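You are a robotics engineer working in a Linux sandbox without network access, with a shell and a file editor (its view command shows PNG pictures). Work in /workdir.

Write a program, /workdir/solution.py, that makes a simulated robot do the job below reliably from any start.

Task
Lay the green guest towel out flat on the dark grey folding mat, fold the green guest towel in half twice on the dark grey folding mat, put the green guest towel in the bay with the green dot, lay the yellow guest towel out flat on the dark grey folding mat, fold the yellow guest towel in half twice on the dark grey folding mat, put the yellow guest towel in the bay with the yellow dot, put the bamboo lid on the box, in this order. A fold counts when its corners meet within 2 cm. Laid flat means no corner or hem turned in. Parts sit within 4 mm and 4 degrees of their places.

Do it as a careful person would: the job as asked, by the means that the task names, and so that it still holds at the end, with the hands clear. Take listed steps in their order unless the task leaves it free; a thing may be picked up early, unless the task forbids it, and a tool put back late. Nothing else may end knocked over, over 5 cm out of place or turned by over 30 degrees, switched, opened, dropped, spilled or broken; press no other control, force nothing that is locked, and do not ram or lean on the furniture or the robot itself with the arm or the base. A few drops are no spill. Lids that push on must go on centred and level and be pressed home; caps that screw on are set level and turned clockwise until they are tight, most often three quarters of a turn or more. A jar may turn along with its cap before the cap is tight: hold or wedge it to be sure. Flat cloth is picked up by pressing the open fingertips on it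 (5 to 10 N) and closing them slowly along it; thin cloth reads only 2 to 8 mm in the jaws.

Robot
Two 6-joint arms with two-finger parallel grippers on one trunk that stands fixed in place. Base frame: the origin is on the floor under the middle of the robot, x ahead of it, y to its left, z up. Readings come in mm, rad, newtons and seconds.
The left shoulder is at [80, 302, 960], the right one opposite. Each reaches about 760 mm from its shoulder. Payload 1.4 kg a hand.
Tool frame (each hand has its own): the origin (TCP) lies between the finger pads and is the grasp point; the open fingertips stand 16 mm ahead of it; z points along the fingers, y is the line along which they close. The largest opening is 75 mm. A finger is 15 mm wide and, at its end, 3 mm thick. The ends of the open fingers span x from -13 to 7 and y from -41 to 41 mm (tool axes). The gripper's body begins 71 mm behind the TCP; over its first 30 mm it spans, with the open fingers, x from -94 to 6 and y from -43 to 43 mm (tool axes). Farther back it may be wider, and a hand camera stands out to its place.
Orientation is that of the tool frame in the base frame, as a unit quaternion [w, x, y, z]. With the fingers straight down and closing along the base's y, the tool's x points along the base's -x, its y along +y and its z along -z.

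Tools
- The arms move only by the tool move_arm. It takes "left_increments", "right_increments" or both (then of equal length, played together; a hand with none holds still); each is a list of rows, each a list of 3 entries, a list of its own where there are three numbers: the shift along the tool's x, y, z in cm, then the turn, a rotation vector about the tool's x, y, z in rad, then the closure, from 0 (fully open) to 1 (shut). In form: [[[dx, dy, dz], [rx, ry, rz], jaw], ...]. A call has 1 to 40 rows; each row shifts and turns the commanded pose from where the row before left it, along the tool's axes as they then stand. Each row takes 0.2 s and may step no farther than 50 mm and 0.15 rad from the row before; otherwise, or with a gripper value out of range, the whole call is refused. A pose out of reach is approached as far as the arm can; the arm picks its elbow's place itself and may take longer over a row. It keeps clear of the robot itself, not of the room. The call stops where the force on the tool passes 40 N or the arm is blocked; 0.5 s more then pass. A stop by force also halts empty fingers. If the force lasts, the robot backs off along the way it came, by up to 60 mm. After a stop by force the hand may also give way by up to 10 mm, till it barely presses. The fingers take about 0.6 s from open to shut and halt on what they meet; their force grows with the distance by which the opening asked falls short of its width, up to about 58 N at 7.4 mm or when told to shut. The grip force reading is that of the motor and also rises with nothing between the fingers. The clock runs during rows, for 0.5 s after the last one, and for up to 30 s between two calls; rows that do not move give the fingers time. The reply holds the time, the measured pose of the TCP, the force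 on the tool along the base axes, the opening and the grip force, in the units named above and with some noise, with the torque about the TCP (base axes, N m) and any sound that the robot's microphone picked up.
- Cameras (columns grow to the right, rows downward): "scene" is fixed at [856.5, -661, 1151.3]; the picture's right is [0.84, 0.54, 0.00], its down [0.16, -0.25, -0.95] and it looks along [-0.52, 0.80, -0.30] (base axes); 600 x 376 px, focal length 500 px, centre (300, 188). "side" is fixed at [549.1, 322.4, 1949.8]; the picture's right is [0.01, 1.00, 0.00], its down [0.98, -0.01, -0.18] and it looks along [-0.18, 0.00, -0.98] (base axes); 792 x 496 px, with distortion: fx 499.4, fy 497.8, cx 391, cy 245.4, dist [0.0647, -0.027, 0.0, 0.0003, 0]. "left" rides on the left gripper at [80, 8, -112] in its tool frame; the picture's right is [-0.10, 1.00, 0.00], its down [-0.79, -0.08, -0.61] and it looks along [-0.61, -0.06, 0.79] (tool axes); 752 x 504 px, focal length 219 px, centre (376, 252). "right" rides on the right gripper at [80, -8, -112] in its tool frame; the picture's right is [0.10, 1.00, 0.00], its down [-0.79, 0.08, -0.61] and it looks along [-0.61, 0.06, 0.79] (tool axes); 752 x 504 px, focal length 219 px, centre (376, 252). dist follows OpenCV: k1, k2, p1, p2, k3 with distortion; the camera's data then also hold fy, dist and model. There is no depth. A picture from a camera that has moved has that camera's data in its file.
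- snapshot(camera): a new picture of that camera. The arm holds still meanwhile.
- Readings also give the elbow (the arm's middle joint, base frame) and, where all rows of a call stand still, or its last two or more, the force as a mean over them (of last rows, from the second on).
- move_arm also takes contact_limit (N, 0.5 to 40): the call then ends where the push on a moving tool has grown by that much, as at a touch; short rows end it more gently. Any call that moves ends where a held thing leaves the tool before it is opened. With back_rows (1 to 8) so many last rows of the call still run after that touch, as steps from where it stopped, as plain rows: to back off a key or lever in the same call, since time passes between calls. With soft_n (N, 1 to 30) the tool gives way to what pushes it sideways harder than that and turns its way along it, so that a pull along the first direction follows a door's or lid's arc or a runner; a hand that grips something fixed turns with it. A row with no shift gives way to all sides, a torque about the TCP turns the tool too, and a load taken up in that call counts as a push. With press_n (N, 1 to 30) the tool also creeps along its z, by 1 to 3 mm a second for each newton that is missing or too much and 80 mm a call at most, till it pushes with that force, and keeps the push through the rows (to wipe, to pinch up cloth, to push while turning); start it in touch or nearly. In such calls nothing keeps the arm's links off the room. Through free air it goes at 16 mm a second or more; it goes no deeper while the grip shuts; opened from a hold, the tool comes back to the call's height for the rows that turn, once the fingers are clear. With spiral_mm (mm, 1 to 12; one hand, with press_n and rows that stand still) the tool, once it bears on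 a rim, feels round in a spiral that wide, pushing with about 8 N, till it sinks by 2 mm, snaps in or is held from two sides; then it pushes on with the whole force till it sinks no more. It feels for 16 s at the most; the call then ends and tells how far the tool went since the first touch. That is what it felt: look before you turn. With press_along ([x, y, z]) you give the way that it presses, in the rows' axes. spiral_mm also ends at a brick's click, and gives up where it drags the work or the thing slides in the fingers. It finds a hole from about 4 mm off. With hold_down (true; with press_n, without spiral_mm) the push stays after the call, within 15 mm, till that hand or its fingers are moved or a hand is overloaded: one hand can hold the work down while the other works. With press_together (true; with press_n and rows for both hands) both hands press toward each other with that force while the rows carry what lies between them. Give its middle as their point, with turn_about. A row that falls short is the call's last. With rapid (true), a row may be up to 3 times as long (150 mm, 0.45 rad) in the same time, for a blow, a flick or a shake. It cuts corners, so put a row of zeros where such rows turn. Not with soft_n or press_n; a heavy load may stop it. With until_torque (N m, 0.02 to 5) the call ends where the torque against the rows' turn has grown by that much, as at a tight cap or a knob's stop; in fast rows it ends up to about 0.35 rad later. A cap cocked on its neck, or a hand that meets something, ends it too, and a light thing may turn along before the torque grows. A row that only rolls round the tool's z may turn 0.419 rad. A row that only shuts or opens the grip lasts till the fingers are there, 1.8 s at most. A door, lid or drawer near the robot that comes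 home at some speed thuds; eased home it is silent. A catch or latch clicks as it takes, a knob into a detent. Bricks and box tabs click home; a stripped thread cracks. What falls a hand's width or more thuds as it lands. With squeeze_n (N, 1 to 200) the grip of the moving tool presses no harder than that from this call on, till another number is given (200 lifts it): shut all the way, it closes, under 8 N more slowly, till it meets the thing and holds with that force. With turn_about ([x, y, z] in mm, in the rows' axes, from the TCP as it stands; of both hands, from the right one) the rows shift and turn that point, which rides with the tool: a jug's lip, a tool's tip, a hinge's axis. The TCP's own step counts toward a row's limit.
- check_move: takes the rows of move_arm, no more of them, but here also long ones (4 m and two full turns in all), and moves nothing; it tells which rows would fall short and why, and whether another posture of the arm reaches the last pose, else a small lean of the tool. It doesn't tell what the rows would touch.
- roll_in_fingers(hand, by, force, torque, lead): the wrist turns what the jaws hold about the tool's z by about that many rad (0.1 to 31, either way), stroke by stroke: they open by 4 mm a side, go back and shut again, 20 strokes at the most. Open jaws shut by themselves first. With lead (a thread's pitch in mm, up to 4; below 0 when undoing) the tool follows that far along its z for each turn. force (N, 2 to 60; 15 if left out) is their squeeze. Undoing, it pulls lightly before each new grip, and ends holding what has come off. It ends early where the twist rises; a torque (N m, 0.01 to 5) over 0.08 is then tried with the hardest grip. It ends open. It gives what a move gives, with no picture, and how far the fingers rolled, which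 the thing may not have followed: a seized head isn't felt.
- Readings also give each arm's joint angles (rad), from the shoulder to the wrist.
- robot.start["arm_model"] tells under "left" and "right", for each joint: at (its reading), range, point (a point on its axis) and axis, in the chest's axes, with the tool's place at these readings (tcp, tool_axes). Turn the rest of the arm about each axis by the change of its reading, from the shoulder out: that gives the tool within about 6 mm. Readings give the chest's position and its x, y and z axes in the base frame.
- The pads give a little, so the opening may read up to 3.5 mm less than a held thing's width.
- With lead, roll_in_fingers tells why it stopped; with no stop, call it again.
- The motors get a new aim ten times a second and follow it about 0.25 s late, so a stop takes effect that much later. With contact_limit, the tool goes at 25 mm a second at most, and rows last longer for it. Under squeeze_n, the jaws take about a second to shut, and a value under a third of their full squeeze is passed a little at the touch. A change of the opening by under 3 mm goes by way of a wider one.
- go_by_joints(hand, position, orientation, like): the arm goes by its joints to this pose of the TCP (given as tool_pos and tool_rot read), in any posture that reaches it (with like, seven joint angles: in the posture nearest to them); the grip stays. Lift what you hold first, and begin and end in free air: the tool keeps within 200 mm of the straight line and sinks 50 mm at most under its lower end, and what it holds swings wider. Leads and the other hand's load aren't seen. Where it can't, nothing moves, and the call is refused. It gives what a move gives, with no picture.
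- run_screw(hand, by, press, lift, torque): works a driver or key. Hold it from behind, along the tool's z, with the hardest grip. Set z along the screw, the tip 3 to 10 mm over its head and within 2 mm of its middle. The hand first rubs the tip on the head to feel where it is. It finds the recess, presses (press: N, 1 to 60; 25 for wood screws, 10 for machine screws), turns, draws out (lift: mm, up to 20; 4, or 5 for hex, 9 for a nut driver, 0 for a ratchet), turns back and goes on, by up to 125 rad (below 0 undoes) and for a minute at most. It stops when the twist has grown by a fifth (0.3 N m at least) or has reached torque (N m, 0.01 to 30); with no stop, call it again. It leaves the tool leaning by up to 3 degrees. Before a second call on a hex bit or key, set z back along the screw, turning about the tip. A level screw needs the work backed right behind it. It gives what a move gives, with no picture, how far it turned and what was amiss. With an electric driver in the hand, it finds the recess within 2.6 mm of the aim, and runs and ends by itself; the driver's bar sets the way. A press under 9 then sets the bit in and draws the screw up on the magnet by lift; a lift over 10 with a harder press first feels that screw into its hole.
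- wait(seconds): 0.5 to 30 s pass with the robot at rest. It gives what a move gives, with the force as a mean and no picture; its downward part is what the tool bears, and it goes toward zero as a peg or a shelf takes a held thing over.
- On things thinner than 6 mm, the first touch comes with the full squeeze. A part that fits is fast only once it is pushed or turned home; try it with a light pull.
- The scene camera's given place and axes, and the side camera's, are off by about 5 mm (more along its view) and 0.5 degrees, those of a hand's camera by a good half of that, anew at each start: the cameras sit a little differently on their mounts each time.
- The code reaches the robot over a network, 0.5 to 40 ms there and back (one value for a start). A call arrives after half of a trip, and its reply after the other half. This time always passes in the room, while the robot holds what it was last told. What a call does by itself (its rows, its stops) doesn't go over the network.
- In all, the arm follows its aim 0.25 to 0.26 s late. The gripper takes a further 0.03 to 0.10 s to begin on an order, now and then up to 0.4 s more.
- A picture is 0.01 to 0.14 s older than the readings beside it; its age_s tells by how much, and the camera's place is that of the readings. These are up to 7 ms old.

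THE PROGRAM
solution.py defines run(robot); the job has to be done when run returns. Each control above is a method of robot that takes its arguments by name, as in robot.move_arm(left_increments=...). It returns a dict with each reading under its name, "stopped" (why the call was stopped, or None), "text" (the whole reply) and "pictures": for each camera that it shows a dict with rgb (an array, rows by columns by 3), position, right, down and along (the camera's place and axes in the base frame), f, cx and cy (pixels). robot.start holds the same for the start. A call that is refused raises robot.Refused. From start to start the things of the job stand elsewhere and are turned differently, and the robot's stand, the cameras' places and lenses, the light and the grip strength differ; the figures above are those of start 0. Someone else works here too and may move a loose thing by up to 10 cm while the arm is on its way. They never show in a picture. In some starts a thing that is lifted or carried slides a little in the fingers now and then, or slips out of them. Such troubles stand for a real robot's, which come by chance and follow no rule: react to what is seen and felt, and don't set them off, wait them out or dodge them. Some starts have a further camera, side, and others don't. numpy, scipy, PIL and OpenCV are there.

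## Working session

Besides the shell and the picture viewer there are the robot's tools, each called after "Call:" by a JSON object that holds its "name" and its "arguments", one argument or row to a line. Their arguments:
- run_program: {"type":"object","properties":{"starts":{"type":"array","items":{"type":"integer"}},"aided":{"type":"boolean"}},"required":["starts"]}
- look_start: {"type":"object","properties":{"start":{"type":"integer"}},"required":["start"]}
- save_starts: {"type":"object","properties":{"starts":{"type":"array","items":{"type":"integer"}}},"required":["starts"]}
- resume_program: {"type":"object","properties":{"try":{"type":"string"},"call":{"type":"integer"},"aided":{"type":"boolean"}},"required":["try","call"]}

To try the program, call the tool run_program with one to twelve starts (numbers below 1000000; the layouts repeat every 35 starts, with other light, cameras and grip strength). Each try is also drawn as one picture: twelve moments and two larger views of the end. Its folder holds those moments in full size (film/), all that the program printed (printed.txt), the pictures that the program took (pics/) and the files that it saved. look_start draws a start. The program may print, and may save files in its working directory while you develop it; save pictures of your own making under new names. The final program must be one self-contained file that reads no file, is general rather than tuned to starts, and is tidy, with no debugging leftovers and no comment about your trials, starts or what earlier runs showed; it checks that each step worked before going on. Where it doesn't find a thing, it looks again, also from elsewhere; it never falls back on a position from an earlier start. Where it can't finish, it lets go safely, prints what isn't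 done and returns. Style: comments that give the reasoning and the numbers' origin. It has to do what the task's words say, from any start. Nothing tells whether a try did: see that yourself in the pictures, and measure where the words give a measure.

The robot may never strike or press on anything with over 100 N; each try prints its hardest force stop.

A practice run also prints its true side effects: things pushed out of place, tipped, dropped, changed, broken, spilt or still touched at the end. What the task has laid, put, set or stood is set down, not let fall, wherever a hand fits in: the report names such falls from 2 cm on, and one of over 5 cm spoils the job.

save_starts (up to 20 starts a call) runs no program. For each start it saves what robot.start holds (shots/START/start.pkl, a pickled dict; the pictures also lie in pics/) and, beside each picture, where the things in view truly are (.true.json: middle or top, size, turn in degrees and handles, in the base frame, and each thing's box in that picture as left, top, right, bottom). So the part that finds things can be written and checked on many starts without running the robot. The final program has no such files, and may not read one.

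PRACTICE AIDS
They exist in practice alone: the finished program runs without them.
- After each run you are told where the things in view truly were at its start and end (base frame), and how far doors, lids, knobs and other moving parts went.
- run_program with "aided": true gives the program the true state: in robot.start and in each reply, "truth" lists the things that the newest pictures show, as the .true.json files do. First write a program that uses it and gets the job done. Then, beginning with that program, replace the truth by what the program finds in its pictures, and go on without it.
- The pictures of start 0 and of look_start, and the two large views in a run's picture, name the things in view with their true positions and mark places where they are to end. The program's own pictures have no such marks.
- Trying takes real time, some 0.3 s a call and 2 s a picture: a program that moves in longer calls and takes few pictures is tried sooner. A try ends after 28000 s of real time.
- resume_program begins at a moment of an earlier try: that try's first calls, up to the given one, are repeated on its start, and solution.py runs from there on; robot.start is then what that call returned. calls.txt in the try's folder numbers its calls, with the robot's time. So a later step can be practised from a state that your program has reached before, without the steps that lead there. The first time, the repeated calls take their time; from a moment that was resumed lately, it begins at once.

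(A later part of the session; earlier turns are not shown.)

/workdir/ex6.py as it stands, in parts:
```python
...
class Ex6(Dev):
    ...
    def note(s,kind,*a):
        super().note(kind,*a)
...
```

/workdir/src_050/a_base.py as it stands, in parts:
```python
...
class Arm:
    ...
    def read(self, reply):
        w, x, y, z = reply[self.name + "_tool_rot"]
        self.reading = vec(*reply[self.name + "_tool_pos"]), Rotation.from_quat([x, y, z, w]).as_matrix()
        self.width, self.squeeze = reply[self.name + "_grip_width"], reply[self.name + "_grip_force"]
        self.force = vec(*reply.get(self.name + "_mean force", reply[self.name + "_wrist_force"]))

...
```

```bash
cd /workdir; cat src/f_*.py; sed -n 1,170p src/g_flat.py
```

```text
# ---------------------------------------------------------------------------------------------
# Looking round
# ---------------------------------------------------------------------------------------------

def aside(arm):
    """Where a hand waits: high on its own side, out of the other one's way."""
    p = vec(270, 360 * arm.side, 1000)
    return Way(p, arm.downward(p, 0, 0.2))


class Watcher(Body):
    """Knows where the mat, the box, the lid and the towels are."""

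    def __init__(self, robot):
        super().__init__(robot)
        self.mat = self.work = self.box = self.lid = None
        self.places, self.outlines = {}, {}
        self.obstacles = None

    @property
    def blocks(self):
        """What the hands must keep clear of."""
        return [block for block in (self.box, self.lid) if block] if self.obstacles is None else self.obstacles

    @contextlib.contextmanager
    def among(self, blocks):
        """Keep clear of these blocks only, for a while."""
        self.obstacles = blocks
        try:
            yield
        finally:
            self.obstacles = None

    def look(self, arm):
        return placed_view(arm, self.hand_view(arm), self.mat)

    def get_bearings(self):
        """Find the mat, calibrate both arms on it, and find the box, the lid and the towels."""
        views = [self.hand_view(self.arms[HANDS.index(name)], picture) if name in HANDS else View(picture)
                 for name, picture in self.robot.start["pictures"].items()]
        for x, y, yaw in ((280, 200, -0.2), (280, 320, 0.5), (330, 130, -0.6)):
            self.move({arm: Way(p := vec(x, y * arm.side, 1020), arm.downward(p, yaw * arm.side, 0.3), OPEN)
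                       for arm in self.arms}, rest=1)
            views += [self.hand_view(arm) for arm in self.arms]
            self.mat, support = find_mat(views)
            if support > 0.3:
                break
        else:
            raise Trouble("the mat was not found")
        self.work = self.choose_work()
        views = self.survey(self.work.p)
        # Unlike postures let the errors of the single joints be told apart.
        for x, y, z, yaw, lean in ((-70, 130, 150, -1.3, 0.1), (30, 120, 190, -0.7, 0.5), (40, 160, 150, 0.3, 0.45),
                                   (-110, 230, 260, 0.3, 0.15)):
            self.move({arm: Way(p := arm.nearer(self.work.point(x, y * arm.side, z), 0.6),
                                arm.downward(p, self.work.yaw + yaw * arm.side, lean)) for arm in self.arms}, rest=1)
            views += [self.look(arm) for arm in self.arms]
        for side in (0, 1, -1):
            if side:
                views += self.survey(self.mat.point(0, 300 * side))
            with contextlib.suppress(Trouble):
                self.find_box_and_lid(views)
                break
        else:
            raise Trouble("the box and its lid were not found")
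        for colour in COLOURS:
            self.places[colour] = self.mat.p
            with contextlib.suppress(Trouble):
                self.places[colour] = towel_shape(views[:2], colour, self.around_mat(), self.blocks).middle

    def around_mat(self):
        return Block(self.mat.p, self.mat.yaw, self.mat.half + (110, 90), TABLE)

    def choose_work(self, shun=None):
        """The square of the mat where each hand best reaches its side of a towel, away from the point shun."""
        def cost(square):
            reach = max(dist(square.point(x, 100 * arm.side), arm.foot) for arm in self.arms for x in (-100, 100))
            near = square.corners()[:, 0].min()
            tight = sum(max(0, 45 - block.gap(square.corners())) for block in self.blocks)
            crowded = 0 if shun is None else max(0, 235 - np.abs(square.local(shun)).max())
            return reach + 2 * max(0, 295 - near) + 2 * tight + 1.5 * crowded

        return min((Block(self.mat.point(x, y), self.mat.yaw + turn, (TOWEL / 2, TOWEL / 2), TABLE)
                    for x in range(-40, 41, 10) for y in range(-105, 106, 10) for turn in (0, -np.pi / 2, np.pi / 2)), key=cost)

    def whole_table(self):
        return Block(self.mat.p, self.mat.yaw, self.mat.half + (200, 400), TABLE)

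    def find_box_and_lid(self, views):
        """Both are bamboo rectangles of one size; the box is the one with a green dot on its floor."""
        guess = find_case(views, self.whole_table(), BOX_SEEN, [self.mat])[0]
        if max(green_dots(views, guess)) < 0.3:
            guess = find_case(views, self.whole_table(), BOX_SEEN, [self.mat, guess])[0]
        box = refine_case(views, Block(guess.p, guess.yaw, CASE, BOX_TOP), TABLE, 20)[0]
        dots = green_dots(views, box)
        if max(dots) < 0.3:
            raise Trouble("the box with its dots was not found")
        self.box = Block(box.p, box.yaw + np.pi * (dots[1] > dots[0]), CASE, BOX_TOP)        # green lies toward -x
        self.lid = self.lid_in(views, self.whole_table(), 0, [self.mat, self.box])

    def box_in(self, views):
        """The box near where it was last seen; its dots may be covered by now."""
        area = Block(self.box.p, self.box.yaw, (330, 250), TABLE)
        guess, score = find_case(views, area, BOX_SEEN)
        if score < 0.6:
            raise Trouble("the box was not found")
        yaw = self.box.yaw + wrap(guess.yaw - self.box.yaw, np.pi)
        box, doubt = refine_case(views, Block(guess.p, yaw, CASE, BOX_TOP), TABLE, 12)
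        self.note("box", box, score, doubt)
        if doubt > 2.5:
            raise Trouble("the box's edges were not found")
        return box

    def lid_in(self, views, area, rise, without):
        """The lid within an area; rise is the height of what it lies on."""
        guess, score = find_case(views, area, TABLE + rise + PLUG + PLATE, without, flat=True)
        lid, doubt = refine_case(views, guess, TABLE + rise + PLUG, 8)
        self.note("lid", lid, score, doubt)
        if score < 0.55 or doubt > 2.5:
            raise Trouble("the lid was not found")
        return lid

    def survey(self, target, turn=0.0, close=False):
        """A picture by each hand, which shows 240 mm round the target (close: 150 mm) short of the fingers."""
        height, back = (900, 10) if close else (1045, 92)
        ways = {}
        for arm in self.arms:
            yaw = self.work.yaw + turn - 0.2 * arm.side
            p = at(target, height) - back * heading(yaw) + 115 * arm.side * heading(self.work.yaw + np.pi / 2)
            p = arm.nearer(vec(max(p[0], 270), p[1], p[2]), 0.45)
            ways[arm] = Way(p, arm.downward(p, yaw, 0.3), OPEN, 0)
        self.reach(ways)
        return [self.look(arm) for arm in self.arms]

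    def route(self, ways, then=()):
        """Waypoints through free air to these poses, after which the poses in then can follow; None if there are none.

        A hand that has no part in it is put aside. The arms go at once if they pass each other, else one makes way.
        """
        ways = {arm: ways.get(arm) or aside(arm) for arm in self.arms}
        high = {arm: Way(at(arm.goal[0], max(arm.goal[0][2], 880))) for arm in self.arms}
        routes = [{arm: [ways[arm]] for arm in self.arms}, {arm: [high[arm], ways[arm]] for arm in self.arms}]
        routes += [{arm: [high[arm], Way(), ways[arm], Way()], other: [high[other], aside(other), Way(), ways[other]]}
                   for arm, other in (self.arms, self.arms[::-1])]
        for route in routes:
            if self.allows({arm: route[arm] + [poses.get(arm, Way()) for poses in then] for arm in self.arms}):
                return route
        return None

    def reach(self, ways):
        route = self.route(ways)
        if route is None:
            raise Trouble("no free way for the arms")
        self.move(route, rest=1)

    def towel(self, colour, close=False):
        """The towel's outline. If part of it is hidden, it is looked at from elsewhere as well."""
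        views, shape = [], None
        clinging = dict.fromkeys(self.arms, 0)
        for turn, fallback in ((0, self.places[colour]), (0.35, self.mat.point(0, 130)), (-0.35, self.mat.point(0, -130))):
            views += self.survey(shape.middle if shape else fallback, turn, close and not turn)
            for arm, view in zip(self.arms, views[-2:]):
                clinging[arm] += at_fingertip(arm, view, colour, self.blocks)
                if clinging[arm] == 2:
                    raise Snag(arm)
            try:
                shape = towel_shape(views, colour, self.around_mat(), self.blocks)
            except Trouble:
                continue
            self.places[colour], self.outlines[colour] = shape.middle, shape.outline
            if turn or (shape.whole and not any(clinging.values())):
                return shape
        raise Trouble(f"the {colour} towel was not found")


# ---------------------------------------------------------------------------------------------
# Laying a towel flat
# ---------------------------------------------------------------------------------------------

PINCH_WIDTH = 55.0      # less does not raise a pleat that the pads can take
ROUNDS = 40             # looks at a towel before it is given up
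STRETCH_MOST = 330.0    # the diagonal, less the two pinches
SPAN = 255.0            # the side of a flat towel's outline, which takes in the cloth's thickness


class Grip:
    """A place to pinch a towel: at a corner, or on a hem."""

    def __init__(self, spot, inward, corner):
        self.spot, self.inward, self.corner = spot, inward, corner

    @classmethod
    def at_corner(cls, corner):
        """So far in that both open fingertips are on the cloth."""
        depth = np.clip(33 / np.tan(corner.angle / 2), 28, 55)
        return cls(corner.tip + depth * corner.inward, corner.inward, True)

    @classmethod
    def on_hem(cls, shape, index):
        inward = np.cross(UP, unit(shape.at(index + 6) - shape.at(index - 6)))
        return cls(shape.at(index) + 28 * inward, inward, False)


def grip_choices(shape):
    """Ways to take the towel up, each with the odds that it helps.

    Hung from two neighbouring corners a towel falls open. Hung from a corner and a point of its hem it
    shows two such corners when laid down, and hung from anywhere its lowest point is a corner.
    """
    choices = []
    count = len(shape.outline)
    for corner in shape.corners:
        grip = Grip.at_corner(corner)
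        choices.append((0.06 * corner.odds + 0.002, [grip]))
        for other in shape.corners:
            run = (other.index - corner.index) % count * SPACING
            if other is not corner and run < count * SPACING / 2 and 120 < dist(corner.tip, other.tip) < 1.1 * TOWEL:
                neighbours = 0.15 + 0.85 * np.exp(-((run - TOWEL) / (25 if run > TOWEL else 55)) ** 2)
                choices.append((corner.odds * other.odds * neighbours, [grip, Grip.at_corner(other)]))
        for way in (-1, 1):
            run = min(shape.hem(corner, way), 100) - 6
            if run * SPACING > 90:
                choices.append((0.3 * corner.odds * ramp(run * SPACING, 30, 170), [grip, Grip.on_hem(shape, corner.index + way * run)]))
    return choices


def standing(stands, height, **rest):
    """stands: {arm: (spot, R)}. The waypoints with the fingertips this high over the spots."""
    return {arm: Way(touching(spot, R, height), R, **rest) for arm, (spot, R) in stands.items()}


class Spreader(Watcher):
    """Pinches towels, hangs them from one hand or two, and lays them down."""

    random = np.random.default_rng(0)

    def stances(self, arm, grip, leans=(0.15,)):
        """The ways in which a hand can stand on a grip: cost, yaw and orientation. A corner is best pinched across."""
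        found = []
        for yaw in bearing(grip.inward) + np.arange(-6, 6) * np.pi / 6:
            if abs(wrap(yaw - arm.outward(grip.spot))) < 2:
                for lean in {level_lean(arm, grip.spot, yaw, self.blocks, PINCH_WIDTH, lean) for lean in leans} - {None}:
                    askew = abs(wrap(yaw - bearing(grip.inward), np.pi)) * grip.corner
                    found.append((0.6 * askew + 0.5 * abs(lean - 0.15), yaw, facing(yaw, lean)))
        return found

    def touch_down(self, stands, start, height, push):
        """Lower the hands from start until they bear on the cloth with push. Returns how high each one stands.

        Near its shoulder an arm is so stiff that a few unforeseen layers would make 40 N: so it goes in steps
        worth 12 N, and stays where the cloth holds it up.
        """
        levels, going = dict.fromkeys(stands, start), list(stands)
        while going:
            for arm in going:
                levels[arm] = max(height, levels[arm] - 12 * arm.give())
            self.move({arm: standing(stands, levels[arm], push=push)[arm] for arm in going}, step=9, rest=1)
            held = {arm: arm.tip[2] - TABLE - 4 for arm in going}
            going = [arm for arm in going if levels[arm] > max(height, held[arm])]
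            levels.update({arm: max(levels[arm], level) for arm, level in held.items()})
        return levels

    def pinch(self, stands, width=PINCH_WIDTH, exact=False, height=0.0, push=PINCH_PUSH):
        """Press the open fingertips on the cloth, close them along it and lift a little. Returns where they touched."""
        def over(rise, **rest):
            return {arm: standing(stands, levels[arm] + rise, **rest)[arm] for arm in stands}

        self.reach(standing(stands, height + 70, width=width))
        if exact:
            for arm in stands:
                self.look(arm)      # calibrates the arm in this very posture
        start = height + (16 if exact else 30)
        self.move(standing(stands, start), step=30)
        self.settle(stands, 1.0 if exact else 4.0)
        levels = self.touch_down(stands, start, height, push)
        touched = {arm: arm.tip for arm in stands}
        try:
            # A row that moves a little lasts 0.2 s; one that only shuts would wait for the fingers.
            self.move(over(-0.3, width=0), rows=6, rest=2)
        except Trouble as trouble:
            # Cloth that shifts under the closing fingers can end the call; the pinch is good all the same.
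            self.note("closing", str(trouble))
            self.move(over(0, width=0, push=push / 2), rows=4, rest=2)
        self.move(over(12, push=0), rows=2)
        self.check_hold(stands)
        return touched

    def check_hold(self, arms):
        if any(arm.width < 1.5 for arm in arms):
            raise Trouble("the towel is not in the fingers")

    def release(self, arms, width=45.0):
        """Open, and draw the fingers back along themselves, then up."""
        self.move({arm: Way(width=width) for arm in arms}, rest=1)
        self.move({arm: [Way(p := arm.goal[0] - 35 * arm.goal[1][:, 2]), Way(p + 50 * UP)] for arm in arms}, step=30)

    def let_go(self):
        """After a mishap: lower what is still held onto the mat, open, and rise."""
        holding = [arm for arm in self.arms if arm.jaw > 0.9 and arm.width > 1.5]
        for ways in ({arm: Way(at(arm.goal[0], min(arm.goal[0][2], TABLE + 45)), push=0) for arm in holding},
                     {arm: Way(width=PINCH_WIDTH, push=0) for arm in self.arms},
                     {arm: Way(at(arm.goal[0] + 30 * unit(arm.goal[0] - self.other(arm).goal[0]), max(arm.goal[0][2], 870)))
                      for arm in self.arms}):
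            with contextlib.suppress(Trouble):
                if ways:
                    self.move(ways, step=30, rest=1)

    def recover(self, trouble):
        self.note("trouble", str(trouble))
        if isinstance(trouble, Snag):
            with contextlib.suppress(Trouble):
                self.pull_off(trouble.arm)
        self.let_go()

    def pull_off(self, caught):
        """Free a finger that a towel clings to: the other hand takes the hanging cloth and pulls it off.
        Where it takes it, and how the caught hand is turned, differs from try to try."""
        other = self.other(caught)
        top = self.work.point(-10, 0, 300)
        below = top - self.random.uniform(140, 190) * UP
        above, beside = facing(caught.outward(top), 0.8), facing(other.outward(top), 1.3)
        self.reach({caught: Way(top - TIP * above[:, 2], above, 0), other: Way(below - 120 * at(beside[:, 2], 0), beside, OPEN)})
        self.move({other: Way(below + 10 * at(beside[:, 2], 0))}, step=25, rest=2)
        self.move({other: Way(width=0)}, rest=1)
        self.move({caught: Way(width=OPEN)})
        if other.width < 1.5:
            return
        # The soft arms pull with 30 N when told to stand 200 mm farther apart than the cloth allows.
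        left, turn = heading(self.work.yaw + np.pi / 2), self.random.uniform(0, 1.2)
        self.move({arm: Way(self.work.point(-10, 220 * arm.side, 170), tipped(facing(self.work.yaw - turn * arm.side), -arm.side * left, 0.9))
                   for arm in self.arms}, step=12, rest=1)
        self.move({arm: Way(p := self.work.point(-20, 125 * arm.side, 170), arm.downward(p)) for arm in self.arms})

    def pair(self, middle, yaw, apart, turns, roll=0.0):
        """Both hands with their fingertips to the left and right of middle, in a frame that faces along yaw.

        turns are the hands' yaws in that frame; roll leans them ahead. They lean apart as far as they need to.
        """
        frame = rot(UP * yaw)
        for tilt in np.arange(0.1, 0.85, 0.1):
            ways = {}
            for arm in self.arms:
                tips = middle + frame[:, 1] * arm.side * apart / 2
```

```bash
cd /workdir; sed -n 170,380p src/g_flat.py
```

```text
                tips = middle + frame[:, 1] * arm.side * apart / 2
                R = frame @ rot([0, -roll, 0]) @ rot([-arm.side * tilt, 0, 0]) @ facing(turns[arm])
                R = arm.leaned(tips - TIP * R[:, 2], R)
                ways[arm] = Way(tips - TIP * R[:, 2], R)
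            if arms_gap(*(arm_balls(arm, way.p, way.R) for arm, way in ways.items())) > 8:
                return ways
        raise Trouble("the hands would be too close")

    def move_pair(self, poses, **options):
        self.move({arm: [ways[arm] for ways in poses] for arm in self.arms}, **options)

    def pair_options(self, grips):
        """The ways for both hands to take two grips so that the towel will hang untwisted, best first.

        Each holds: cost, the gap between the arms, the stands, the yaw of the pair of hands, the side of them
        on which the towel lies, and each hand's yaw in that frame when it pinches and when the towel hangs.
        """
        found = []
        for taken in (dict(zip(self.arms, grips)), dict(zip(self.arms, grips[::-1]))):
            yaw = bearing(taken[self.left].spot - taken[self.right].spot) - np.pi / 2
            swing = wrap(self.work.yaw - yaw)
            if abs(swing) > 2.1:
                continue
            # The towel keeps its face up, so it will lie on that side of the hands on which it lies now.
            side = np.sign(sum(grip.inward for grip in grips) @ heading(yaw)) or 1
            options = {}
            for arm, grip in taken.items():
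                inward = bearing(vec(side, -arm.side * grip.corner))
                options[arm] = []
                for cost, hand_yaw, R in self.stances(arm, grip, (0.15, 0.45, 0.7)):
                    ahead = arm.outward(self.work.point(0, 100 * arm.side)) - self.work.yaw
                    wanted = wrap(hand_yaw - bearing(grip.inward) + inward - ahead)
                    turn = np.clip(wanted, -1.45, 1.45)
                    options[arm].append((cost + abs(wanted - turn), arm_balls(arm, touching(grip.spot, R), R),
                                         (grip.spot, R), (hand_yaw - yaw, ahead + turn)))
            for left, right in itertools.product(*options.values()):
                stands, turns = (dict(zip(self.arms, values)) for values in zip(left[2:], right[2:]))
                found.append((left[0] + right[0] + 0.3 * abs(swing), arms_gap(left[1], right[1]), stands, yaw, side, turns))
        return sorted(found, key=lambda option: option[0])

    def hoisting(self, stands, yaw, turns, top):
        """The poses by which both hands lift what they have pinched and bring it to top, side by side."""
        spots = [spot for spot, _ in stands.values()]
        middle, apart = at(np.mean(spots, 0), TABLE + 85), min(dist(*spots), 175)
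        swing = wrap(self.work.yaw - yaw)
        poses = [standing(stands, 85, width=0, push=0)]
        for t in np.linspace(0, 1, 3 + int(abs(swing) / 0.35))[1:]:
            p = at(middle + (top - middle) * t, middle[2] + (top - middle)[2] * min(1, 1.6 * t))
            poses.append(self.pair(p, yaw + swing * t, apart,
                                   {arm: last + (1 - t) * wrap(first - last) for arm, (first, last) in turns.items()}))
        return poses

    def hang_from_two(self, grips):
        """Pinch, lift, draw the towel taut between the hands and lay it over the work square.
        Returns False if the hands cannot take these grips."""
        # What hangs below the fingers: a side less the pinch from two corners, else up to most of the diagonal.
        length = 205 if all(grip.corner for grip in grips) else 260
        top = self.work.point(-20, 0, length + 45)
        least = 8
        for _, gap, stands, yaw, side, turns in self.pair_options(grips):
            if gap > least:
                with contextlib.suppress(Trouble):
                    poses = self.hoisting(stands, yaw, turns, top)
                    # Friction may leave each hand some 6 mm nearer to the other.
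                    nearer = {arm: (spot + 6 * unit(stands[self.other(arm)][0] - spot), R) for arm, (spot, R) in stands.items()}
                    if self.route(standing(stands, 70, width=PINCH_WIDTH), [standing(nearer, 0, push=PINCH_PUSH)] + poses):
                        break
                self.note("refused", gap)
                least = max(least + 2, min(gap, 60) + 6)        # try one with more room
        else:
            return False
        self.pinch(stands)
        self.move_pair(poses, step=35)
        turns = {arm: last for arm, (_, last) in turns.items()}
        # The arms are soft: they stay behind their command once the cloth is taut.
        for apart in np.arange(dist(self.left.tip, self.right.tip) + 20, STRETCH_MOST, 20):
            self.move(self.pair(top, self.work.yaw, apart, turns), rest=1)
            self.check_hold(self.arms)
            reached = dist(self.left.tip, self.right.tip)
            if reached < apart - 22:
                break
        self.note("taut", reached, apart, side)
        way = -side * heading(self.work.yaw)
        for shift in (0, 15, 30, 50):
            end = self.work.p + way * (length / 2 - 5) + shift * unit(self.mat.p - self.work.p)
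            poses = [self.pair(p, self.work.yaw, reached + 8, turns) for p in laying_path(end, way, length)]
            if self.allows({arm: [ways[arm] for ways in poses] + [Way(width=45)] for arm in self.arms}):
                break
        self.move_pair(poses, step=30)
        self.check_hold(self.arms)
        self.release(self.arms)
        return True

    def hang_from_one(self, grip):
        """Pinch, lift and lay the towel out toward the shoulder, so that a corner trails. False if out of reach."""
        options = [(cost + dist(grip.spot, arm.foot) / 200 + 0.3 * abs(wrap(yaw - arm.outward(grip.spot))), arm, R)
                   for arm in self.arms for cost, yaw, R in self.stances(arm, grip)]
        for _, arm, R in sorted(options, key=lambda option: option[0])[:8]:
            stands = {arm: (grip.spot, R)}
            if self.route(standing(stands, 70, width=PINCH_WIDTH), [standing(stands, 0, push=PINCH_PUSH)]):
                break
        else:
            return False
        self.pinch(stands)
        way = -heading(self.work.yaw - arm.side * 0.9)
        path = [at(grip.spot, TABLE + 200)] + laying_path(self.work.p + 130 * way, way, 310, slide=10)
        path = [arm.nearer(p + TIP * UP, 1.1) for p in path]
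        self.move({arm: [Way(p, arm.downward(p)) for p in path]}, step=35)
        self.check_hold([arm])
        self.release([arm])
        return True

    def spread(self, shape, whim, singly):
        """One round of taking the towel up and laying it down. whim varies the choice, lest a bad one repeat."""
        choices = [(odds * self.random.lognormal(0, whim), grips) for odds, grips in grip_choices(shape)
                   if len(grips) == 1 or not singly]
        for odds, grips in sorted(choices, key=lambda choice: -choice[0]):
            self.note("choice", odds, [(g.spot, g.corner) for g in grips])
            if self.hang_from_one(*grips) if len(grips) == 1 else self.hang_from_two(grips):
                return
        raise Trouble("no hand reaches the towel")

    def drag(self, spot, shift, width=0.0, push=3.0):
        """Press the fingertips on the cloth and slide it along; open ones stand across the way."""
        options = [(dist(spot, arm.foot) / 200 + abs(lean) + (2 * abs(wrap(yaw - bearing(shift), np.pi)) if width else abs(turn)),
                    arm, facing(yaw, lean))
                   for arm in self.arms for turn in np.arange(-1.5, 1.6, 0.25) for yaw in [arm.outward(spot) + turn]
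                   for lean in [level_lean(arm, spot + shift, yaw, self.blocks, width)]
                   if lean is not None and can_stand(arm, touching(spot, facing(yaw, lean)), facing(yaw, lean), self.blocks, width, push)]
        if not options:
            raise Trouble("no hand reaches the towel")
        _, arm, R = min(options, key=lambda option: option[0])
        stands = {arm: (spot, R)}
        self.reach(standing(stands, 70, width=width))
        self.move(standing(stands, 20), step=30)
        self.settle([arm], 3.0)
        level = self.touch_down(stands, 20, 0, push)[arm]
        # The hand trails its command by about a centimetre while it rubs.
        self.move({arm: Way(touching(spot + shift + 10 * unit(shift), R, level))}, step=12, rest=1)
        self.move({arm: [Way(arm.goal[0] - 10 * unit(shift), push=0), Way(touching(spot + shift, R, 70))]}, step=30)

    def make_room(self, colour):
        """Slide that towel out of the work square and the 30 mm round it, if it lies there."""
        for _ in range(4):
            shape = self.towel(colour)
            away = max((*self.work.R.T[:2], *-self.work.R.T[:2]), key=lambda axis: axis @ (shape.middle - self.work.p))
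            inside = shape.outline[self.work.covers(shape.outline, 30)]
            depths = TOWEL / 2 + 30 - (inside - self.work.p) @ away
            self.note("room", colour, shape, depths.max(initial=0))
            if depths.max(initial=0) < 10:
                return
            deepest = inside[depths > depths.max() - 15].mean(0)
            self.drag(deepest + 35 * unit(away + unit(shape.middle - deepest)), away * min(depths.max() + 5, 70), OPEN)

    def smooth(self, shape, tips):
        """Slack shows as two corners being too near each other: draw out the corner that is most so."""
        short = slack(tips)
        spans = tips[:, None] - tips
        pulls = (spans * (short / np.maximum(np.linalg.norm(spans, axis=2), 1))[..., None]).sum(1)
        k = np.linalg.norm(pulls, axis=1).argmax()
        self.drag(tips[k] + 24 * unit(shape.middle - tips[k]), unit(pulls[k]) * (short[k].max() + 5))

    def lay_flat(self, colour):
        """Returns the corners of the flat towel."""
        areas, slacks = [], []
        for attempt in range(ROUNDS):
            try:
                shape = self.towel(colour)
                tips = shape.square()
                self.note("shape", colour, shape, tips)
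                if tips is not None and self.mat.covers(tips, 25).all():
                    slacks.append(slack(tips).sum())
                    gaining = len(slacks) < 3 or slacks[-1] < 0.85 * slacks[-3]
                    if slack(tips).max() < (6 if gaining else 10):
                        if self.mat.covers(tips).all():
                            return tips
                        self.drag(shape.middle, 40 * unit(self.work.p - shape.middle), OPEN)
                        continue
                    if gaining:
                        self.smooth(shape, tips)
                        continue
                # Pinched through both layers, a towel that lies doubled is laid down doubled again and again.
                areas.append(shape.area / TOWEL ** 2)
                doubled = len(areas) >= 3 and np.ptp(areas[-3:]) < 0.07 and 0.42 < areas[-1] < 0.7
                slacks = []
                self.places[colour] = self.work.p
                self.spread(shape, min(0.06 * len(areas), 0.6), doubled)
            except Trouble as trouble:
                self.recover(trouble)
        raise Trouble(f"the {colour} towel does not lie flat")


def slack(tips):
    """By how much each two of four corners are nearer to each other than those of a flat towel."""
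    flat = SPAN * np.sqrt([np.roll((0, 1, 2, 1), k) for k in range(4)])
    return np.maximum(flat - np.linalg.norm(tips[:, None] - tips, axis=2), 0)


def laying_path(end, way, length, slide=35.0):
    """Fingertip places that lay down a cloth hanging by length. They follow an arc that sets out level, so the
    lower hem is dragged from the moment it meets the table and cannot curl under."""
    steps = ((-50, length + 25), (0, length), (0.3 * length, 0.9 * length), (0.6 * length, 0.72 * length),
             (0.9 * length, 0.44 * length), (length + slide / 2, 35), (length + slide, 12))
    return [at(end + way * (x - length - slide), TABLE + z) for x, z in steps]
```

```bash
cd /workdir; cat src/h_*.py src/i_*.py src/j_*.py
```

```text
# ---------------------------------------------------------------------------------------------
# Folding
# ---------------------------------------------------------------------------------------------

# A towel lifted along its middle line hangs in two equal halves, and is folded once it is laid down on
# one of them. Rows: how far short of the crest's place, the fingertips' height, the hand's roll. The long
# drag keeps the hems from curling under, and the roll turns the pinch the way the crest will lie.
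FOLD_PATH = ((205, 130, 0.2), (175, 106, 0.3), (125, 86, 0.45), (75, 56, 0.7), (35, 28, 0.9), (0, 18, 0.9))
FIRST_BIAS = 5.5        # makes up for the hands landing some 4 mm short, and leaves the lower half a little longer
# Layers lie 6 mm apart, so in the second fold the outer one falls short by some 14 mm at the end that is turned.
# A slightly slanted first fold lets it stick out there beforehand, which shares that among the two ends.
FIRST_SLANT = 1.3

# The second fold turns one end of the strip over onto the other, which keeps its layers from slipping.
# Rows: share of the way, the fingertips' height, share of the roll.
TURN_PATH = ((0.12, 55, 0.2), (0.35, 80, 0.55), (0.6, 80, 0.85), (0.85, 55, 1), (1, 30, 1))
TURN_ROLL = 0.55
END_WIDTH = 56.0
END_FLAP = 39.0         # from the end to the inner fingertip: a shorter flap slips out, a longer one stays bent back
END_DEPTH = 34.0        # from the hems, whose corners matter; the creased side follows by itself
END_TILT = 0.2          # with one fingertip on the layers, this brings the other one down onto the mat
END_DRIFT = 6.0         # the turned end falls this much short of the hems when it is let go


class Folder(Spreader):
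    """Folds a flat towel in half twice."""

    def boxward(self):
        """1 if the box stands to the left of the work square, -1 if to its right: the second fold goes that way."""
        return 1 if self.work.local(self.box.p)[1] > 0 else -1

    def first_fold(self, colour, tips):
        """Each hand takes the middle of a side; the crest is laid toward the robot. Returns the strip, x to its hems."""
        middles = (tips + np.roll(tips, -1, 0)) / 2
        options = []
        for k in range(4):
            across = unit(middles[k] - middles[k - 2])
            ahead = np.cross(across, UP)
            stands = {}
            for arm, edge in zip(self.arms, (middles[k], middles[k - 2])):
                spot = edge - 22 * arm.side * across + (FIRST_BIAS + FIRST_SLANT * arm.side * self.boxward()) * ahead
                yaw = bearing(-arm.side * across)
                lean = level_lean(arm, spot, yaw, self.blocks, PINCH_WIDTH, 0.3)
                if lean is not None:
                    stands[arm] = spot, facing(yaw, lean)
            if len(stands) == 2:
                options.append((wrap(self.work.yaw - bearing(ahead)), stands))
        for swing, stands in sorted(options, key=lambda option: abs(option[0])):
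            crest, poses = self.doubling(stands, swing)
            if poses:
                break
        else:
            raise Trouble("the hands do not reach the towel's sides")
        self.pinch(stands, exact=True)
        self.note("pinched", stands)
        self.move_pair(poses, step=25)
        self.check_hold(stands)
        # Drawn out level, the lower fingers do not lift the crest again.
        self.move({arm: Way(width=35) for arm in stands}, rest=1)
        self.move({arm: Way(arm.goal[0] - 25 * heading(self.work.yaw) + 4 * UP) for arm in stands}, step=12)
        self.move({arm: [Way(p := arm.goal[0] - 15 * arm.goal[1][:, 2]), Way(p + 50 * UP)] for arm in stands}, step=30)
        self.places[colour] = crest + TOWEL / 4 * heading(self.work.yaw)
        shape = self.towel(colour, close=True)
        strip, filled = shape.rectangle(self.work.yaw)
        self.note("folded", colour, 1, shape, strip, filled)
        if abs(strip.half[0] * 2 - 128) > 9 or abs(strip.half[1] * 2 - SPAN) > 10 or abs(filled - 1) > 0.06:
            raise Trouble("the first fold is not even")
        return strip

    def doubling(self, stands, swing):
        """The place for the crest, as near to that in the work square as the rolled hands have room, and the poses
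        that lift the cloth at the stands, turn it by swing and lay it down there. No poses if there is no room."""
        middle = np.mean([spot for spot, _ in stands.values()], 0)
        way, turn = -heading(self.work.yaw), rot(UP * swing)
        wanted = self.work.p + 100 * way
        while wanted[0] < 375:      # the rolled hands need this much room behind them
            wanted = wanted - 5 * way

        def laying(crest, short, height, roll):
            return standing({arm: (crest - short * way + turn @ (spot - middle), tipped(turn @ R, -way, roll))
                             for arm, (spot, R) in stands.items()}, height)

        def has_room(crest):
            return all(can_stand(arm, end.p - back * end.R[:, 2], end.R, self.blocks, OPEN)
                       for short in (0, -25) for arm, end in laying(crest, short, *FOLD_PATH[-1][1:]).items()
                       for back in (0, 15))

        shifts = [short * -way + beside * np.cross(UP, way) for short in range(0, 131, 10) for beside in range(-90, 91, 10)]
        for crest in itertools.islice(filter(has_room, wanted + sorted(shifts, key=np.linalg.norm)), 0, 30, 5):
            poses = [standing(stands, 125, width=0, push=0)] + [laying(crest, *row) for row in FOLD_PATH]
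            if self.route(standing(stands, 70, width=PINCH_WIDTH), [standing(stands, 0, push=PINCH_PUSH)] + poses):
                return crest, poses
        return wanted, None

    def second_fold(self, colour, strip):
        """One hand pinches an end of the strip, one fingertip on it and one beyond it, and lays it on the other end.
        Returns the stack, x to its hems, and the direction of its open end."""
        others = [outline for name, outline in self.outlines.items() if name != colour]
        options = []
        for arm, side in itertools.product(self.arms, (1, -1)):
            way = side * strip.R[:, 1]
            edge = strip.point(strip.half[0] - END_DEPTH, 0) - strip.half[1] * way
            spot = edge + (END_FLAP - END_WIDTH / 2) * way
            crowded = any((np.linalg.norm(outline - (spot - END_WIDTH / 2 * way), axis=1) < 15).any() for outline in others)
            for lean in {level_lean(arm, spot, strip.yaw, self.blocks, END_WIDTH, lean) for lean in (0, 0.3, 0.6)} - {None}:
                cost = dist(strip.p + 30 * way, arm.foot) / 300 + abs(lean) + 3 * crowded + 2 * (side != self.boxward())
                options.append((cost, arm, way, edge, spot, facing(strip.yaw, lean)))
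        for _, arm, way, edge, spot, R in sorted(options, key=lambda option: option[0]):
            stands = {arm: (spot, tipped(R, way, END_TILT))}
            over, away = turning(spot, edge + (2 * strip.half[1] - END_FLAP - 18) * way, R)
            if self.route(standing(stands, 70, width=END_WIDTH),
                          [standing(stands, 0, push=PINCH_PUSH)] + [{arm: pose} for pose in over + away]):
                break
        else:
            raise Trouble("no hand reaches an end of the strip")
        touched = self.pinch(stands, END_WIDTH, exact=True, height=3, push=8)[arm]
        # The inner fingertip has drawn the whole strip along with it, and lifts the flap between it and the end.
        flap = (touched - edge) @ way + END_WIDTH / 2
        start, hems = arm.tip, strip.R[:, 0]
        end = start + (2 * strip.half[1] - 2 * flap + arm.width / 2 + 1) * way
        self.note("stage", "pinched", arm, way, hems)
        self.move({arm: turning(start, end, R)[0][:-2]}, step=20, rest=1)
        # The pull has also swung the strip a little: see where the hems of the resting end have got to.
        resting = self.outer_corner(colour, self.look(arm), end + flap * way + END_DEPTH * hems, way + hems)
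        self.note("stage", "top", arm, way, hems, resting, end)
        end = end + ((resting - end) @ hems - END_DEPTH + END_DRIFT) * hems
        over, away = turning(start, end, R)
        self.move({arm: over[-2:]}, step=20)
        self.settle([arm], 2.5)
        self.check_hold([arm])
        self.note("end", arm, way, flap, arm.tip - touched)
        self.note("stage", "laid", arm, way, hems)
        self.move({arm: away[0]}, rest=1)
        self.move({arm: away[1:]}, step=11)
        self.places[colour] = strip.p + TOWEL / 5 * way
        shape = self.towel(colour, close=True)
        stack, filled = shape.rectangle(strip.yaw)
        self.note("folded", colour, 2, shape, stack, filled)
        self.note("layers", colour, hems, way, "F2")
        if np.abs(stack.half * 2 - 131).max() > 14 or abs(filled - 1) > 0.08:
            raise Trouble("the second fold is not even")
        way = stack.R[:, 1] * np.sign(stack.R[:, 1] @ way)
        self.check_corners(colour, stack.p, stack.R[:, 0], way, TABLE)
        return stack, way

    def outer_corner(self, colour, view, near, outward):
        """The corner of the towel's outline that points outward near that place; the place itself if none is seen."""
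        with contextlib.suppress(Trouble):
            shape = towel_shape([view], colour, Block(near, self.work.yaw, (130, 130), TABLE), self.blocks, 10)
            for corner in shape.corners:
                if dist(corner.tip, near) < 30 and corner.inward @ unit(outward) < -0.85 and not corner.hidden:
                    return corner.tip
        return near

    def check_corners(self, colour, middle, hems, end, floor):
        corner = middle + 62 * (hems + end)
        self.note("peek", colour, corner, hems, end, floor)


def turning(start, end, R):
    """The waypoints that carry a pinched end from start over to end, and those that then draw the fingers out of it."""
    way = unit(at(end - start, 0))

    def pose(spot, height, roll, width):
        rolled = tipped(R, -way, roll * TURN_ROLL)
        return Way(touching(spot, rolled, height), rolled, width, 0)

    return ([pose(start + (end - start) * share, height, roll, 0) for share, height, roll in TURN_PATH],
            [pose(end + beyond * way, height, roll, 40) for beyond, height, roll in ((0, 30, 1), (32, 44, 0.7), (70, 64, 0.4), (73, 105, 0))])


# ---------------------------------------------------------------------------------------------
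# Box and lid
# ---------------------------------------------------------------------------------------------

STACK_WIDTH, STACK_FLAP = 66.0, 50.0        # as END_WIDTH and END_FLAP, for twice as many layers
# How far short of its place the pinched end is, and how high over the table; the stack hangs by 105 mm.
STOW_PATH = ((72, 108), (50, 86), (22, 61), (0, 34), (0, 26))


def walls(box):
    """The box's sides and its divider."""
    long, short = CASE
    return ([Block(box.point(0, y * (short - WALL / 2)), box.yaw, (long, WALL / 2), BOX_TOP) for y in (-1, 1)]
            + [Block(box.point(x * (long - WALL / 2), 0), box.yaw, (WALL / 2, short), BOX_TOP) for x in (-1, 0, 1)])


class Packer(Folder):
    """Puts folded towels into the box, and the lid on it."""

    def bay(self, colour):
        return self.box.point(-BAY if colour == "green" else BAY, 0)

    def find_box(self):
        views = []
        for turn in (0, 0.35, -0.35):
            views += self.survey(self.box.p, turn)
            with contextlib.suppress(Trouble):
                self.box = self.box_in(views)
                return
        raise Trouble("the box was not found")

    def stow(self, colour, stack, end):
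        """Pinch the stack's open end as that of the strip before, which locks its four layers together near their
        corners. It hangs from there, and is laid into its bay with the creased side first."""
        self.find_box()
        bay, hems = self.bay(colour), stack.R[:, 0]
        inner = (stack.half[1] - STACK_FLAP) * end + self.stow_off * hems       # the inner fingertip, from the middle
        spot = stack.p + inner + STACK_WIDTH / 2 * end
        options = []
        for arm, yaw, quarter in itertools.product(self.arms, (stack.yaw, stack.yaw + np.pi), range(4)):
            turn = wrap(self.box.yaw + quarter * np.pi / 2 - stack.yaw)
            take = level_lean(arm, spot, yaw, self.blocks, STACK_WIDTH + 16, 0, 8)
            if take is not None:
                put = level_lean(arm, bay + rot(UP * turn) @ (inner + 20 * end), yaw + turn, walls(self.box), 50, take, 18)
                if put is not None:
                    options.append((abs(take) + abs(put) + 0.3 * abs(turn), arm, facing(yaw, take), facing(yaw + turn, put), rot(UP * turn)))
        for cost, arm, take, put, turn in sorted(options, key=lambda option: option[0]):
            stands, way = {arm: (spot, tipped(take, -end, END_TILT))}, turn @ end
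            grip = bay + turn @ inner + 2 * way
            carry = [Way(touching(spot - 35 * end, take, 70), take, 0, 0), Way(touching(spot - 80 * end, take, 185)),
                     Way(touching(grip - 72 * way, put, 185), put)]
            if self.route(standing(stands, 70, width=STACK_WIDTH), [standing(stands, 8, push=9)] + [{arm: pose} for pose in carry]):
                break
        else:
            raise Trouble("no hand reaches both the folded towel and its bay")
        self.note('stow', arm.name, cost, take[:, 2], put[:, 2], turn[0])
        self.pinch(stands, STACK_WIDTH, height=8, push=9)
        self.move({arm: carry}, step=30, rest=1)
        self.check_hold([arm])
        self.look(arm)
        self.note("over bay", colour, turn @ hems, way)
        with self.among(walls(self.box)):
            self.settle([arm], 2.0)
            self.move({arm: [Way(touching(grip - short * way, put, height)) for short, height in STOW_PATH]}, step=15)
            self.settle([arm], 3.0)
            # The inner finger stays, so that the flap can only fall outward.
            self.move({arm: Way(arm.goal[0] + (45 - arm.width) / 2 * way, width=45)}, rows=4, rest=1)
            self.move({arm: [Way(p := arm.goal[0] + 8 * way + 60 * UP), Way(p + 50 * UP)]}, step=15)
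        self.outlines.pop(colour)
        self.check_corners(colour, bay - 4 * way, turn @ hems, way, BOX_FLOOR)
        self.note("stowed", colour, turn @ hems, way)

    def find_lid(self, rise=0.0):
        """Look at the lid from above and from the side; if it is not where it was, over the whole table."""
        arm = min(self.arms, key=lambda arm: dist(self.lid.p, arm.foot))
        views = []
        for x, y, z, yaw, lean in ((-20, -90 * arm.side, 230, 0.5 * arm.side, 0.3), (-10, 0, 200, 0, 0.25)):
            p = at(self.lid.p, TABLE + z + rise) + self.work.R @ vec(x, y, 0)
            p = arm.nearer(vec(max(p[0], 280), p[1], p[2]), 0.6)
            self.reach({arm: Way(p, arm.downward(p, self.work.yaw + yaw, lean), OPEN, 0)})
            views.append(self.look(arm))
        try:
            self.lid = self.lid_in(views, Block(self.lid.p, self.lid.yaw, (320, 240), TABLE), rise, [] if rise else [self.box])
        except Trouble:
            if rise:
                raise
            views = [view for y in (-250, 0, 250) for view in self.survey(self.mat.point(0, y))]
            self.lid = self.lid_in(views, self.whole_table(), 0, [self.box])

    def knob_stands(self, arm, lid, rise=0.0):
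        """The hand's poses on the knob, in the lid's frame, that it can reach there: fingertips 5 mm over the plate."""
        poses = []
        for lean in np.arange(-0.3, 0.76, 0.075):
            for turn in (0, np.pi):
                R = facing(turn, lean)
                p = UP * (PLUG + PLATE + 5) - TIP * R[:, 2] + 3 * R[:, 0]
                if all(can_stand(arm, lid.point(*p) + UP * (rise + up), lid.R @ R, [], 45) for up in (0, 45)):
                    poses.append((round(lean, 3), p, R))
        return poses

    def lid_grip(self, rise, target, target_rise):
        """The arm and its pose on the knob with which the lid can be taken to target; None if no arm reaches both."""
        options = [(abs(lean - 0.1) + dist(target.p, arm.foot) / 1000, arm, p, R, goal) for arm in self.arms
                   for lean, p, R in self.knob_stands(arm, self.lid, rise)
                   for goal in (target, Block(target.p, target.yaw + np.pi, CASE, target.top))
                   if any(np.allclose(R, other) for _, _, other in self.knob_stands(arm, goal, target_rise))]
        return min(options, key=lambda option: option[0])[1:] if options else None

    def move_lid(self, rise, target, target_rise):
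        """Carry the lid by its knob, low over the table, from rise to target. False if no arm reaches both."""
        grip = self.lid_grip(rise, target, target_rise)
        if grip is None:
            return False
        arm, p, R, goal = grip
        start = self.lid

        def holding(lid, height, **rest):
            return {arm: Way(lid.point(*p) + UP * height, lid.R @ R, **rest)}

        def beside_box(lid):
            """Next to the box, on the side where that lid is."""
            return Block(self.box.point(0, np.sign(self.box.local(lid.p)[1]) * (2 * CASE[1] + 35)), goal.yaw, CASE, TABLE)

        with self.among([]):
            self.reach(holding(start, rise + 70, width=50))
            self.look(arm)
            self.move(holding(start, rise + 25), step=25)
            self.settle([arm], 1.0)
            self.move(holding(start, rise), rows=3)
            self.settle([arm], 1.5)
            self.move({arm: Way(width=0)}, rest=1)
            self.note("knob", arm.width)
            if not 12 < arm.width < 28:
                raise Trouble("the knob is not in the fingers")
            try:
                # The arm sags by some 12 mm under the lid.
                self.move(holding(start, rise + 35), step=15)
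                if rise:
                    self.move(holding(beside_box(goal), rise + 35), step=20)
                if target_rise:
                    self.move(holding(beside_box(start), 35), step=25)
                    self.move(holding(beside_box(start), target_rise + 35), step=15)
                self.move(holding(goal, target_rise + 35), step=20, rest=1)
                self.settle([arm], 1.0)
                self.look(arm)
                self.note("lifted", arm)
                self.move(holding(goal, target_rise + PLUG + 4), step=10)
                self.settle([arm], 0.7)
                self.note("lifted", arm)
                self.move(holding(goal, target_rise, push=15 if target_rise else 3), rows=5, rest=1)
                self.note("lifted", arm)
            finally:
                # Wherever the carrying ended, the lid is under the hand.
                held_p, held_R = arm.pose
                turn = held_R @ R.T
                self.lid = Block(held_p - turn @ p, bearing(turn[:, 0]), CASE, TABLE + PLUG + PLATE)
                self.lid.top += SEAT * self.box.covers(self.lid.p)
            self.move({arm: Way(width=50, push=0)}, rest=1)
            self.move(holding(goal, target_rise + 70), step=25)
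        return True

    def press_lid(self):
        """Press either end of the lid home with the fingertips. Returns how far each end stands over its seat."""
        heights = []
        seated = BOX_TOP + PLATE - TABLE
        for x in (-130, 130):
            spot = self.box.point(x, 0)
            arm = min(self.arms, key=lambda arm: dist(spot, arm.foot))
            while spot[0] < 285:        # nearer than this, the hand would meet the robot
                spot = spot + 5 * unit(self.box.p - spot)
            stands = {arm: (spot, arm.leaned(at(spot, BOX_TOP + 70), facing(arm.outward(spot), 0.1), 0.3))}
            self.reach(standing(stands, seated + 55, width=0, push=0))
            self.look(arm)
            with self.among([]):
                self.move(standing(stands, seated + 15), step=25)
                self.move(standing(stands, seated + 3, push=12), rows=4, rest=1)
                heights.append(arm.tip[2] - TABLE - seated)
                self.move(standing(stands, seated + 55, push=0), rows=3)
        self.note("pressed", *heights)
        return heights

    def lid_sits(self):
        heights = self.press_lid()
        self.find_lid(SEAT)
        # A lid whose plug is on the rim stands 8 mm higher.
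        return max(heights) < 4.5 and dist(self.lid.p, self.box.p) < 4 and abs(wrap(self.lid.yaw - self.box.yaw, np.pi)) < 0.04

    def put_lid_on(self):
        """Where no arm reaches both the lid and the box, or the lid does not sit, it goes by way of the mat."""
        stopover = Block(self.work.p, self.box.yaw, CASE, TABLE)
        for _ in range(8):
            try:
                if self.box.covers(self.lid.p):
                    if self.lid_sits():
                        return
                    self.move_lid(SEAT, stopover, 0)
                    continue
                self.find_lid()
                if self.lid_grip(0, self.box, SEAT):
                    self.find_box()
                if not (self.move_lid(0, self.box, SEAT) or self.move_lid(0, stopover, 0)):
                    break
            except Trouble as trouble:
                self.recover(trouble)
        raise Trouble("the lid is not on the box")


# ---------------------------------------------------------------------------------------------
# The job
# ---------------------------------------------------------------------------------------------

class Job(Packer):

    def do_towel(self, colour, waiting):
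        """Flat, folded twice, into its bay; a fold that comes out uneven is begun again from the flat towel."""
        for _ in range(4):
            try:
                self.work = self.choose_work(self.places[waiting] if waiting else None)
                self.note("work", self.mat.local(self.work.p)[:2])
                if waiting:
                    self.make_room(waiting)
                strip = self.first_fold(colour, self.lay_flat(colour))
                self.stow(colour, *self.second_fold(colour, strip))
                return
            except Trouble as trouble:
                self.recover(trouble)
        raise Trouble(f"the {colour} towel is not folded and in its bay")

    def work_through(self):
        steps = [("finding the mat, the box and the lid", self.get_bearings),
                 ("the green towel", lambda: self.do_towel("green", "yellow")),
                 ("the yellow towel", lambda: self.do_towel("yellow", None)),
                 ("the lid", self.put_lid_on)]
        for k, (_, step) in enumerate(steps):
            try:
                step()
            except Trouble as trouble:
                self.recover(trouble)
                print(f"Stopped: {trouble}. Not done: {', '.join(name for name, _ in steps[k:])}.")
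                break
        with contextlib.suppress(Trouble):
            self.reach({})


def run(robot):
    Job(robot).work_through()
```

```bash
cd /workdir; cat > build.py <<'EOF'
"""src/*.py -> solution.py, without the note() statements"""
import ast, glob, re, sys
src=''.join(open(f).read() for f in sorted(glob.glob('/workdir/src/*.py')))
lines=src.split('\n'); drop=set()
for n in ast.walk(ast.parse(src)):
    if isinstance(n,ast.Expr) and isinstance(n.value,ast.Call) and isinstance(n.value.func,ast.Attribute) and n.value.func.attr=='note':
        drop|=set(range(n.lineno-1,n.end_lineno))
out='\n'.join(l for k,l in enumerate(lines) if k not in drop)
ast.parse(out); assert '.note(' not in out
open(sys.argv[1] if len(sys.argv)>1 else '/workdir/solution.py','w').write(out)
print(len(out.split('\n')),'lines')
EOF
python - <<'EOF'
import re
p='/workdir/src/h_fold.py'; s=open(p).read()
s=s.replace("TURN_PATH = ((0.12, 55, 0.2), (0.35, 80, 0.55), (0.6, 80, 0.85), (0.85, 55, 1), (1, 30, 1))","TURN_PATH = ((0.12, 60, 0.5), (0.35, 95, 1.5), (0.55, 100, 2.1), (0.75, 78, 2.0), (0.95, 45, 1.5), (1, 30, 1))")
s=s.replace("END_DEPTH = 34.0 ","END_DEPTH = 45.0 ").replace("END_DRIFT = 6.0 ","END_DRIFT = 0.0 ")
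s=s.replace('''        self.note("peek", colour, corner, hems, end, floor)''','''        self.note("peek", colour, corner, hems, end, floor)
        return corner''')
open(p,'w').write(s)
p='/workdir/src/i_pack.py'; s=open(p).read()
s=s.replace("self.stow_off * hems","STACK_ASIDE * hems")
s=s.replace("# How far short of its place the pinched end","STACK_ASIDE = 28.0                          # from the middle of the open end toward the corners\n# How far short of its place the pinched end")
open(p,'w').write(s)
EOF
cat ex6.py; cat ev.sh; python build.py; python -m pyflakes solution.py 2>/dev/null | head
```

```text
"""fold 2 variants through the source's own second_fold"""
import dev
from dev import *
class Ex6(Dev):
    def peek(s,c,corner,N,E,floor):
        pass
    trace=1
    def note(s,kind,*a):
        super().note(kind,*a)
    def f2(s,colour,**k):
        s.log('variant',k)
        for n,v in k.items(): setattr(dev,n,v)
        sh=s.towel(colour,close=True); strip=sh.rectangle(s.work.yaw)[0]; s.C1=s.tc(colour)
        try: return s.second_fold(colour,strip)
        except Trouble as t: s.log(t)
STATES={1:('031_start1',68),2:('031_start2',78),3:('031_start3',80),15:('031_start15',66),12:('040_start12',271),16:('055_start16',85)}
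#!/bin/bash
# logs and pictures of the newest N runs
cd /workdir; ds=$(ls -d runs/* | tail -$1); for d in $ds; do echo "== $d"; cut -c1-200 $d/log.txt | grep -v -E "BOX|lean|F2 n"; done
python -c "
from mont import mont; import cv2,glob
fs=[f for d in '''$ds'''.split() for f in sorted(glob.glob(d+'/s0*.png')) if any('_'+k+'_' in f for k in '$2'.split(','))]; mont([cv2.imread(f)[:330,150:600] for f in fs],'view/a.png',${3:-5},1500//${3:-5},[f[5:8]+f.split('/')[-1][4:-4] for f in fs])"; date
1892 lines
```

Call:
{"name": "run_program", "arguments": {
  "starts": [101]
}}

```text
start 101: the program ran to its end; ended at 1977 s after 1609 calls; force stops 7, the hardest at 40 N; side effects: none; picture: runs/060_start101/film.png
truly, at the start (base frame, mm): green guest towel middle [412.0, 120.0, 760.0], its own corners [[409.0, 171.0, 743.0], [339.0, 117.0, 743.0], [422.0, -3.0, 744.0], [521.0, 205.0, 775.0]], 42% lying open; dark grey folding mat top [365.0, -45.0, 740.0], turned -90.0 degrees; bay with the green dot top [285.0, 315.0, 746.0], turned -90.0 degrees; yellow guest towel middle [327.0, -189.0, 754.0], its own corners [[365.0, -179.0, 743.0], [274.0, -241.0, 742.0], [316.0, -107.0, 763.0], [450.0, -98.0, 743.0]], 48% lying open; bay with the yellow dot top [455.0, 315.0, 746.0], turned -90.0 degrees; bamboo lid middle [362.0, -365.0, 758.0], turned -92.0 degrees; bamboo towel box middle [370.0, 315.0, 767.0], turned -90.0 degrees; blue t-shirt middle [677.0, -278.0, 780.0], its own corners (two of the hem, then the upper outer ends) [[688.0, -275.0, 789.0], [644.0, -416.0, 781.0], [689.0, -306.0, 840.0], [536.0, -181.0, 743.0]], the middle of its top edge [581.0, -266.0, 768.0], 15% lying open
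truly, at the end (base frame, mm): green guest towel middle [291.0, 314.0, 760.0], its own corners [[337.0, 366.0, 778.0], [337.0, 384.0, 749.0], [331.0, 393.0, 757.0], [333.0, 382.0, 775.0]], 26% lying open; dark grey folding mat top [365.0, -45.0, 740.0], turned -90.0 degrees; bay with the green dot top [280.0, 322.0, 746.0], turned -88.0 degrees; yellow guest towel middle [458.0, 330.0, 759.0], its own corners [[488.0, 388.0, 778.0], [502.0, 411.0, 783.0], [514.0, 412.0, 776.0], [490.0, 367.0, 778.0]], 30% lying open; bay with the yellow dot top [450.0, 330.0, 746.0], turned -88.0 degrees; bamboo lid middle [366.0, 327.0, 804.0], turned -88.0 degrees; bamboo towel box middle [365.0, 326.0, 767.0], turned -88.0 degrees; red t-shirt middle [380.0, 578.0, 770.0], its own corners (two of the hem, then the upper outer ends) [[333.0, 743.0, 750.0], [397.0, 658.0, 810.0], [508.0, 621.0, 751.0], [281.0, 671.0, 782.0]], the middle of its top edge [443.0, 428.0, 752.0], 19% lying open
```

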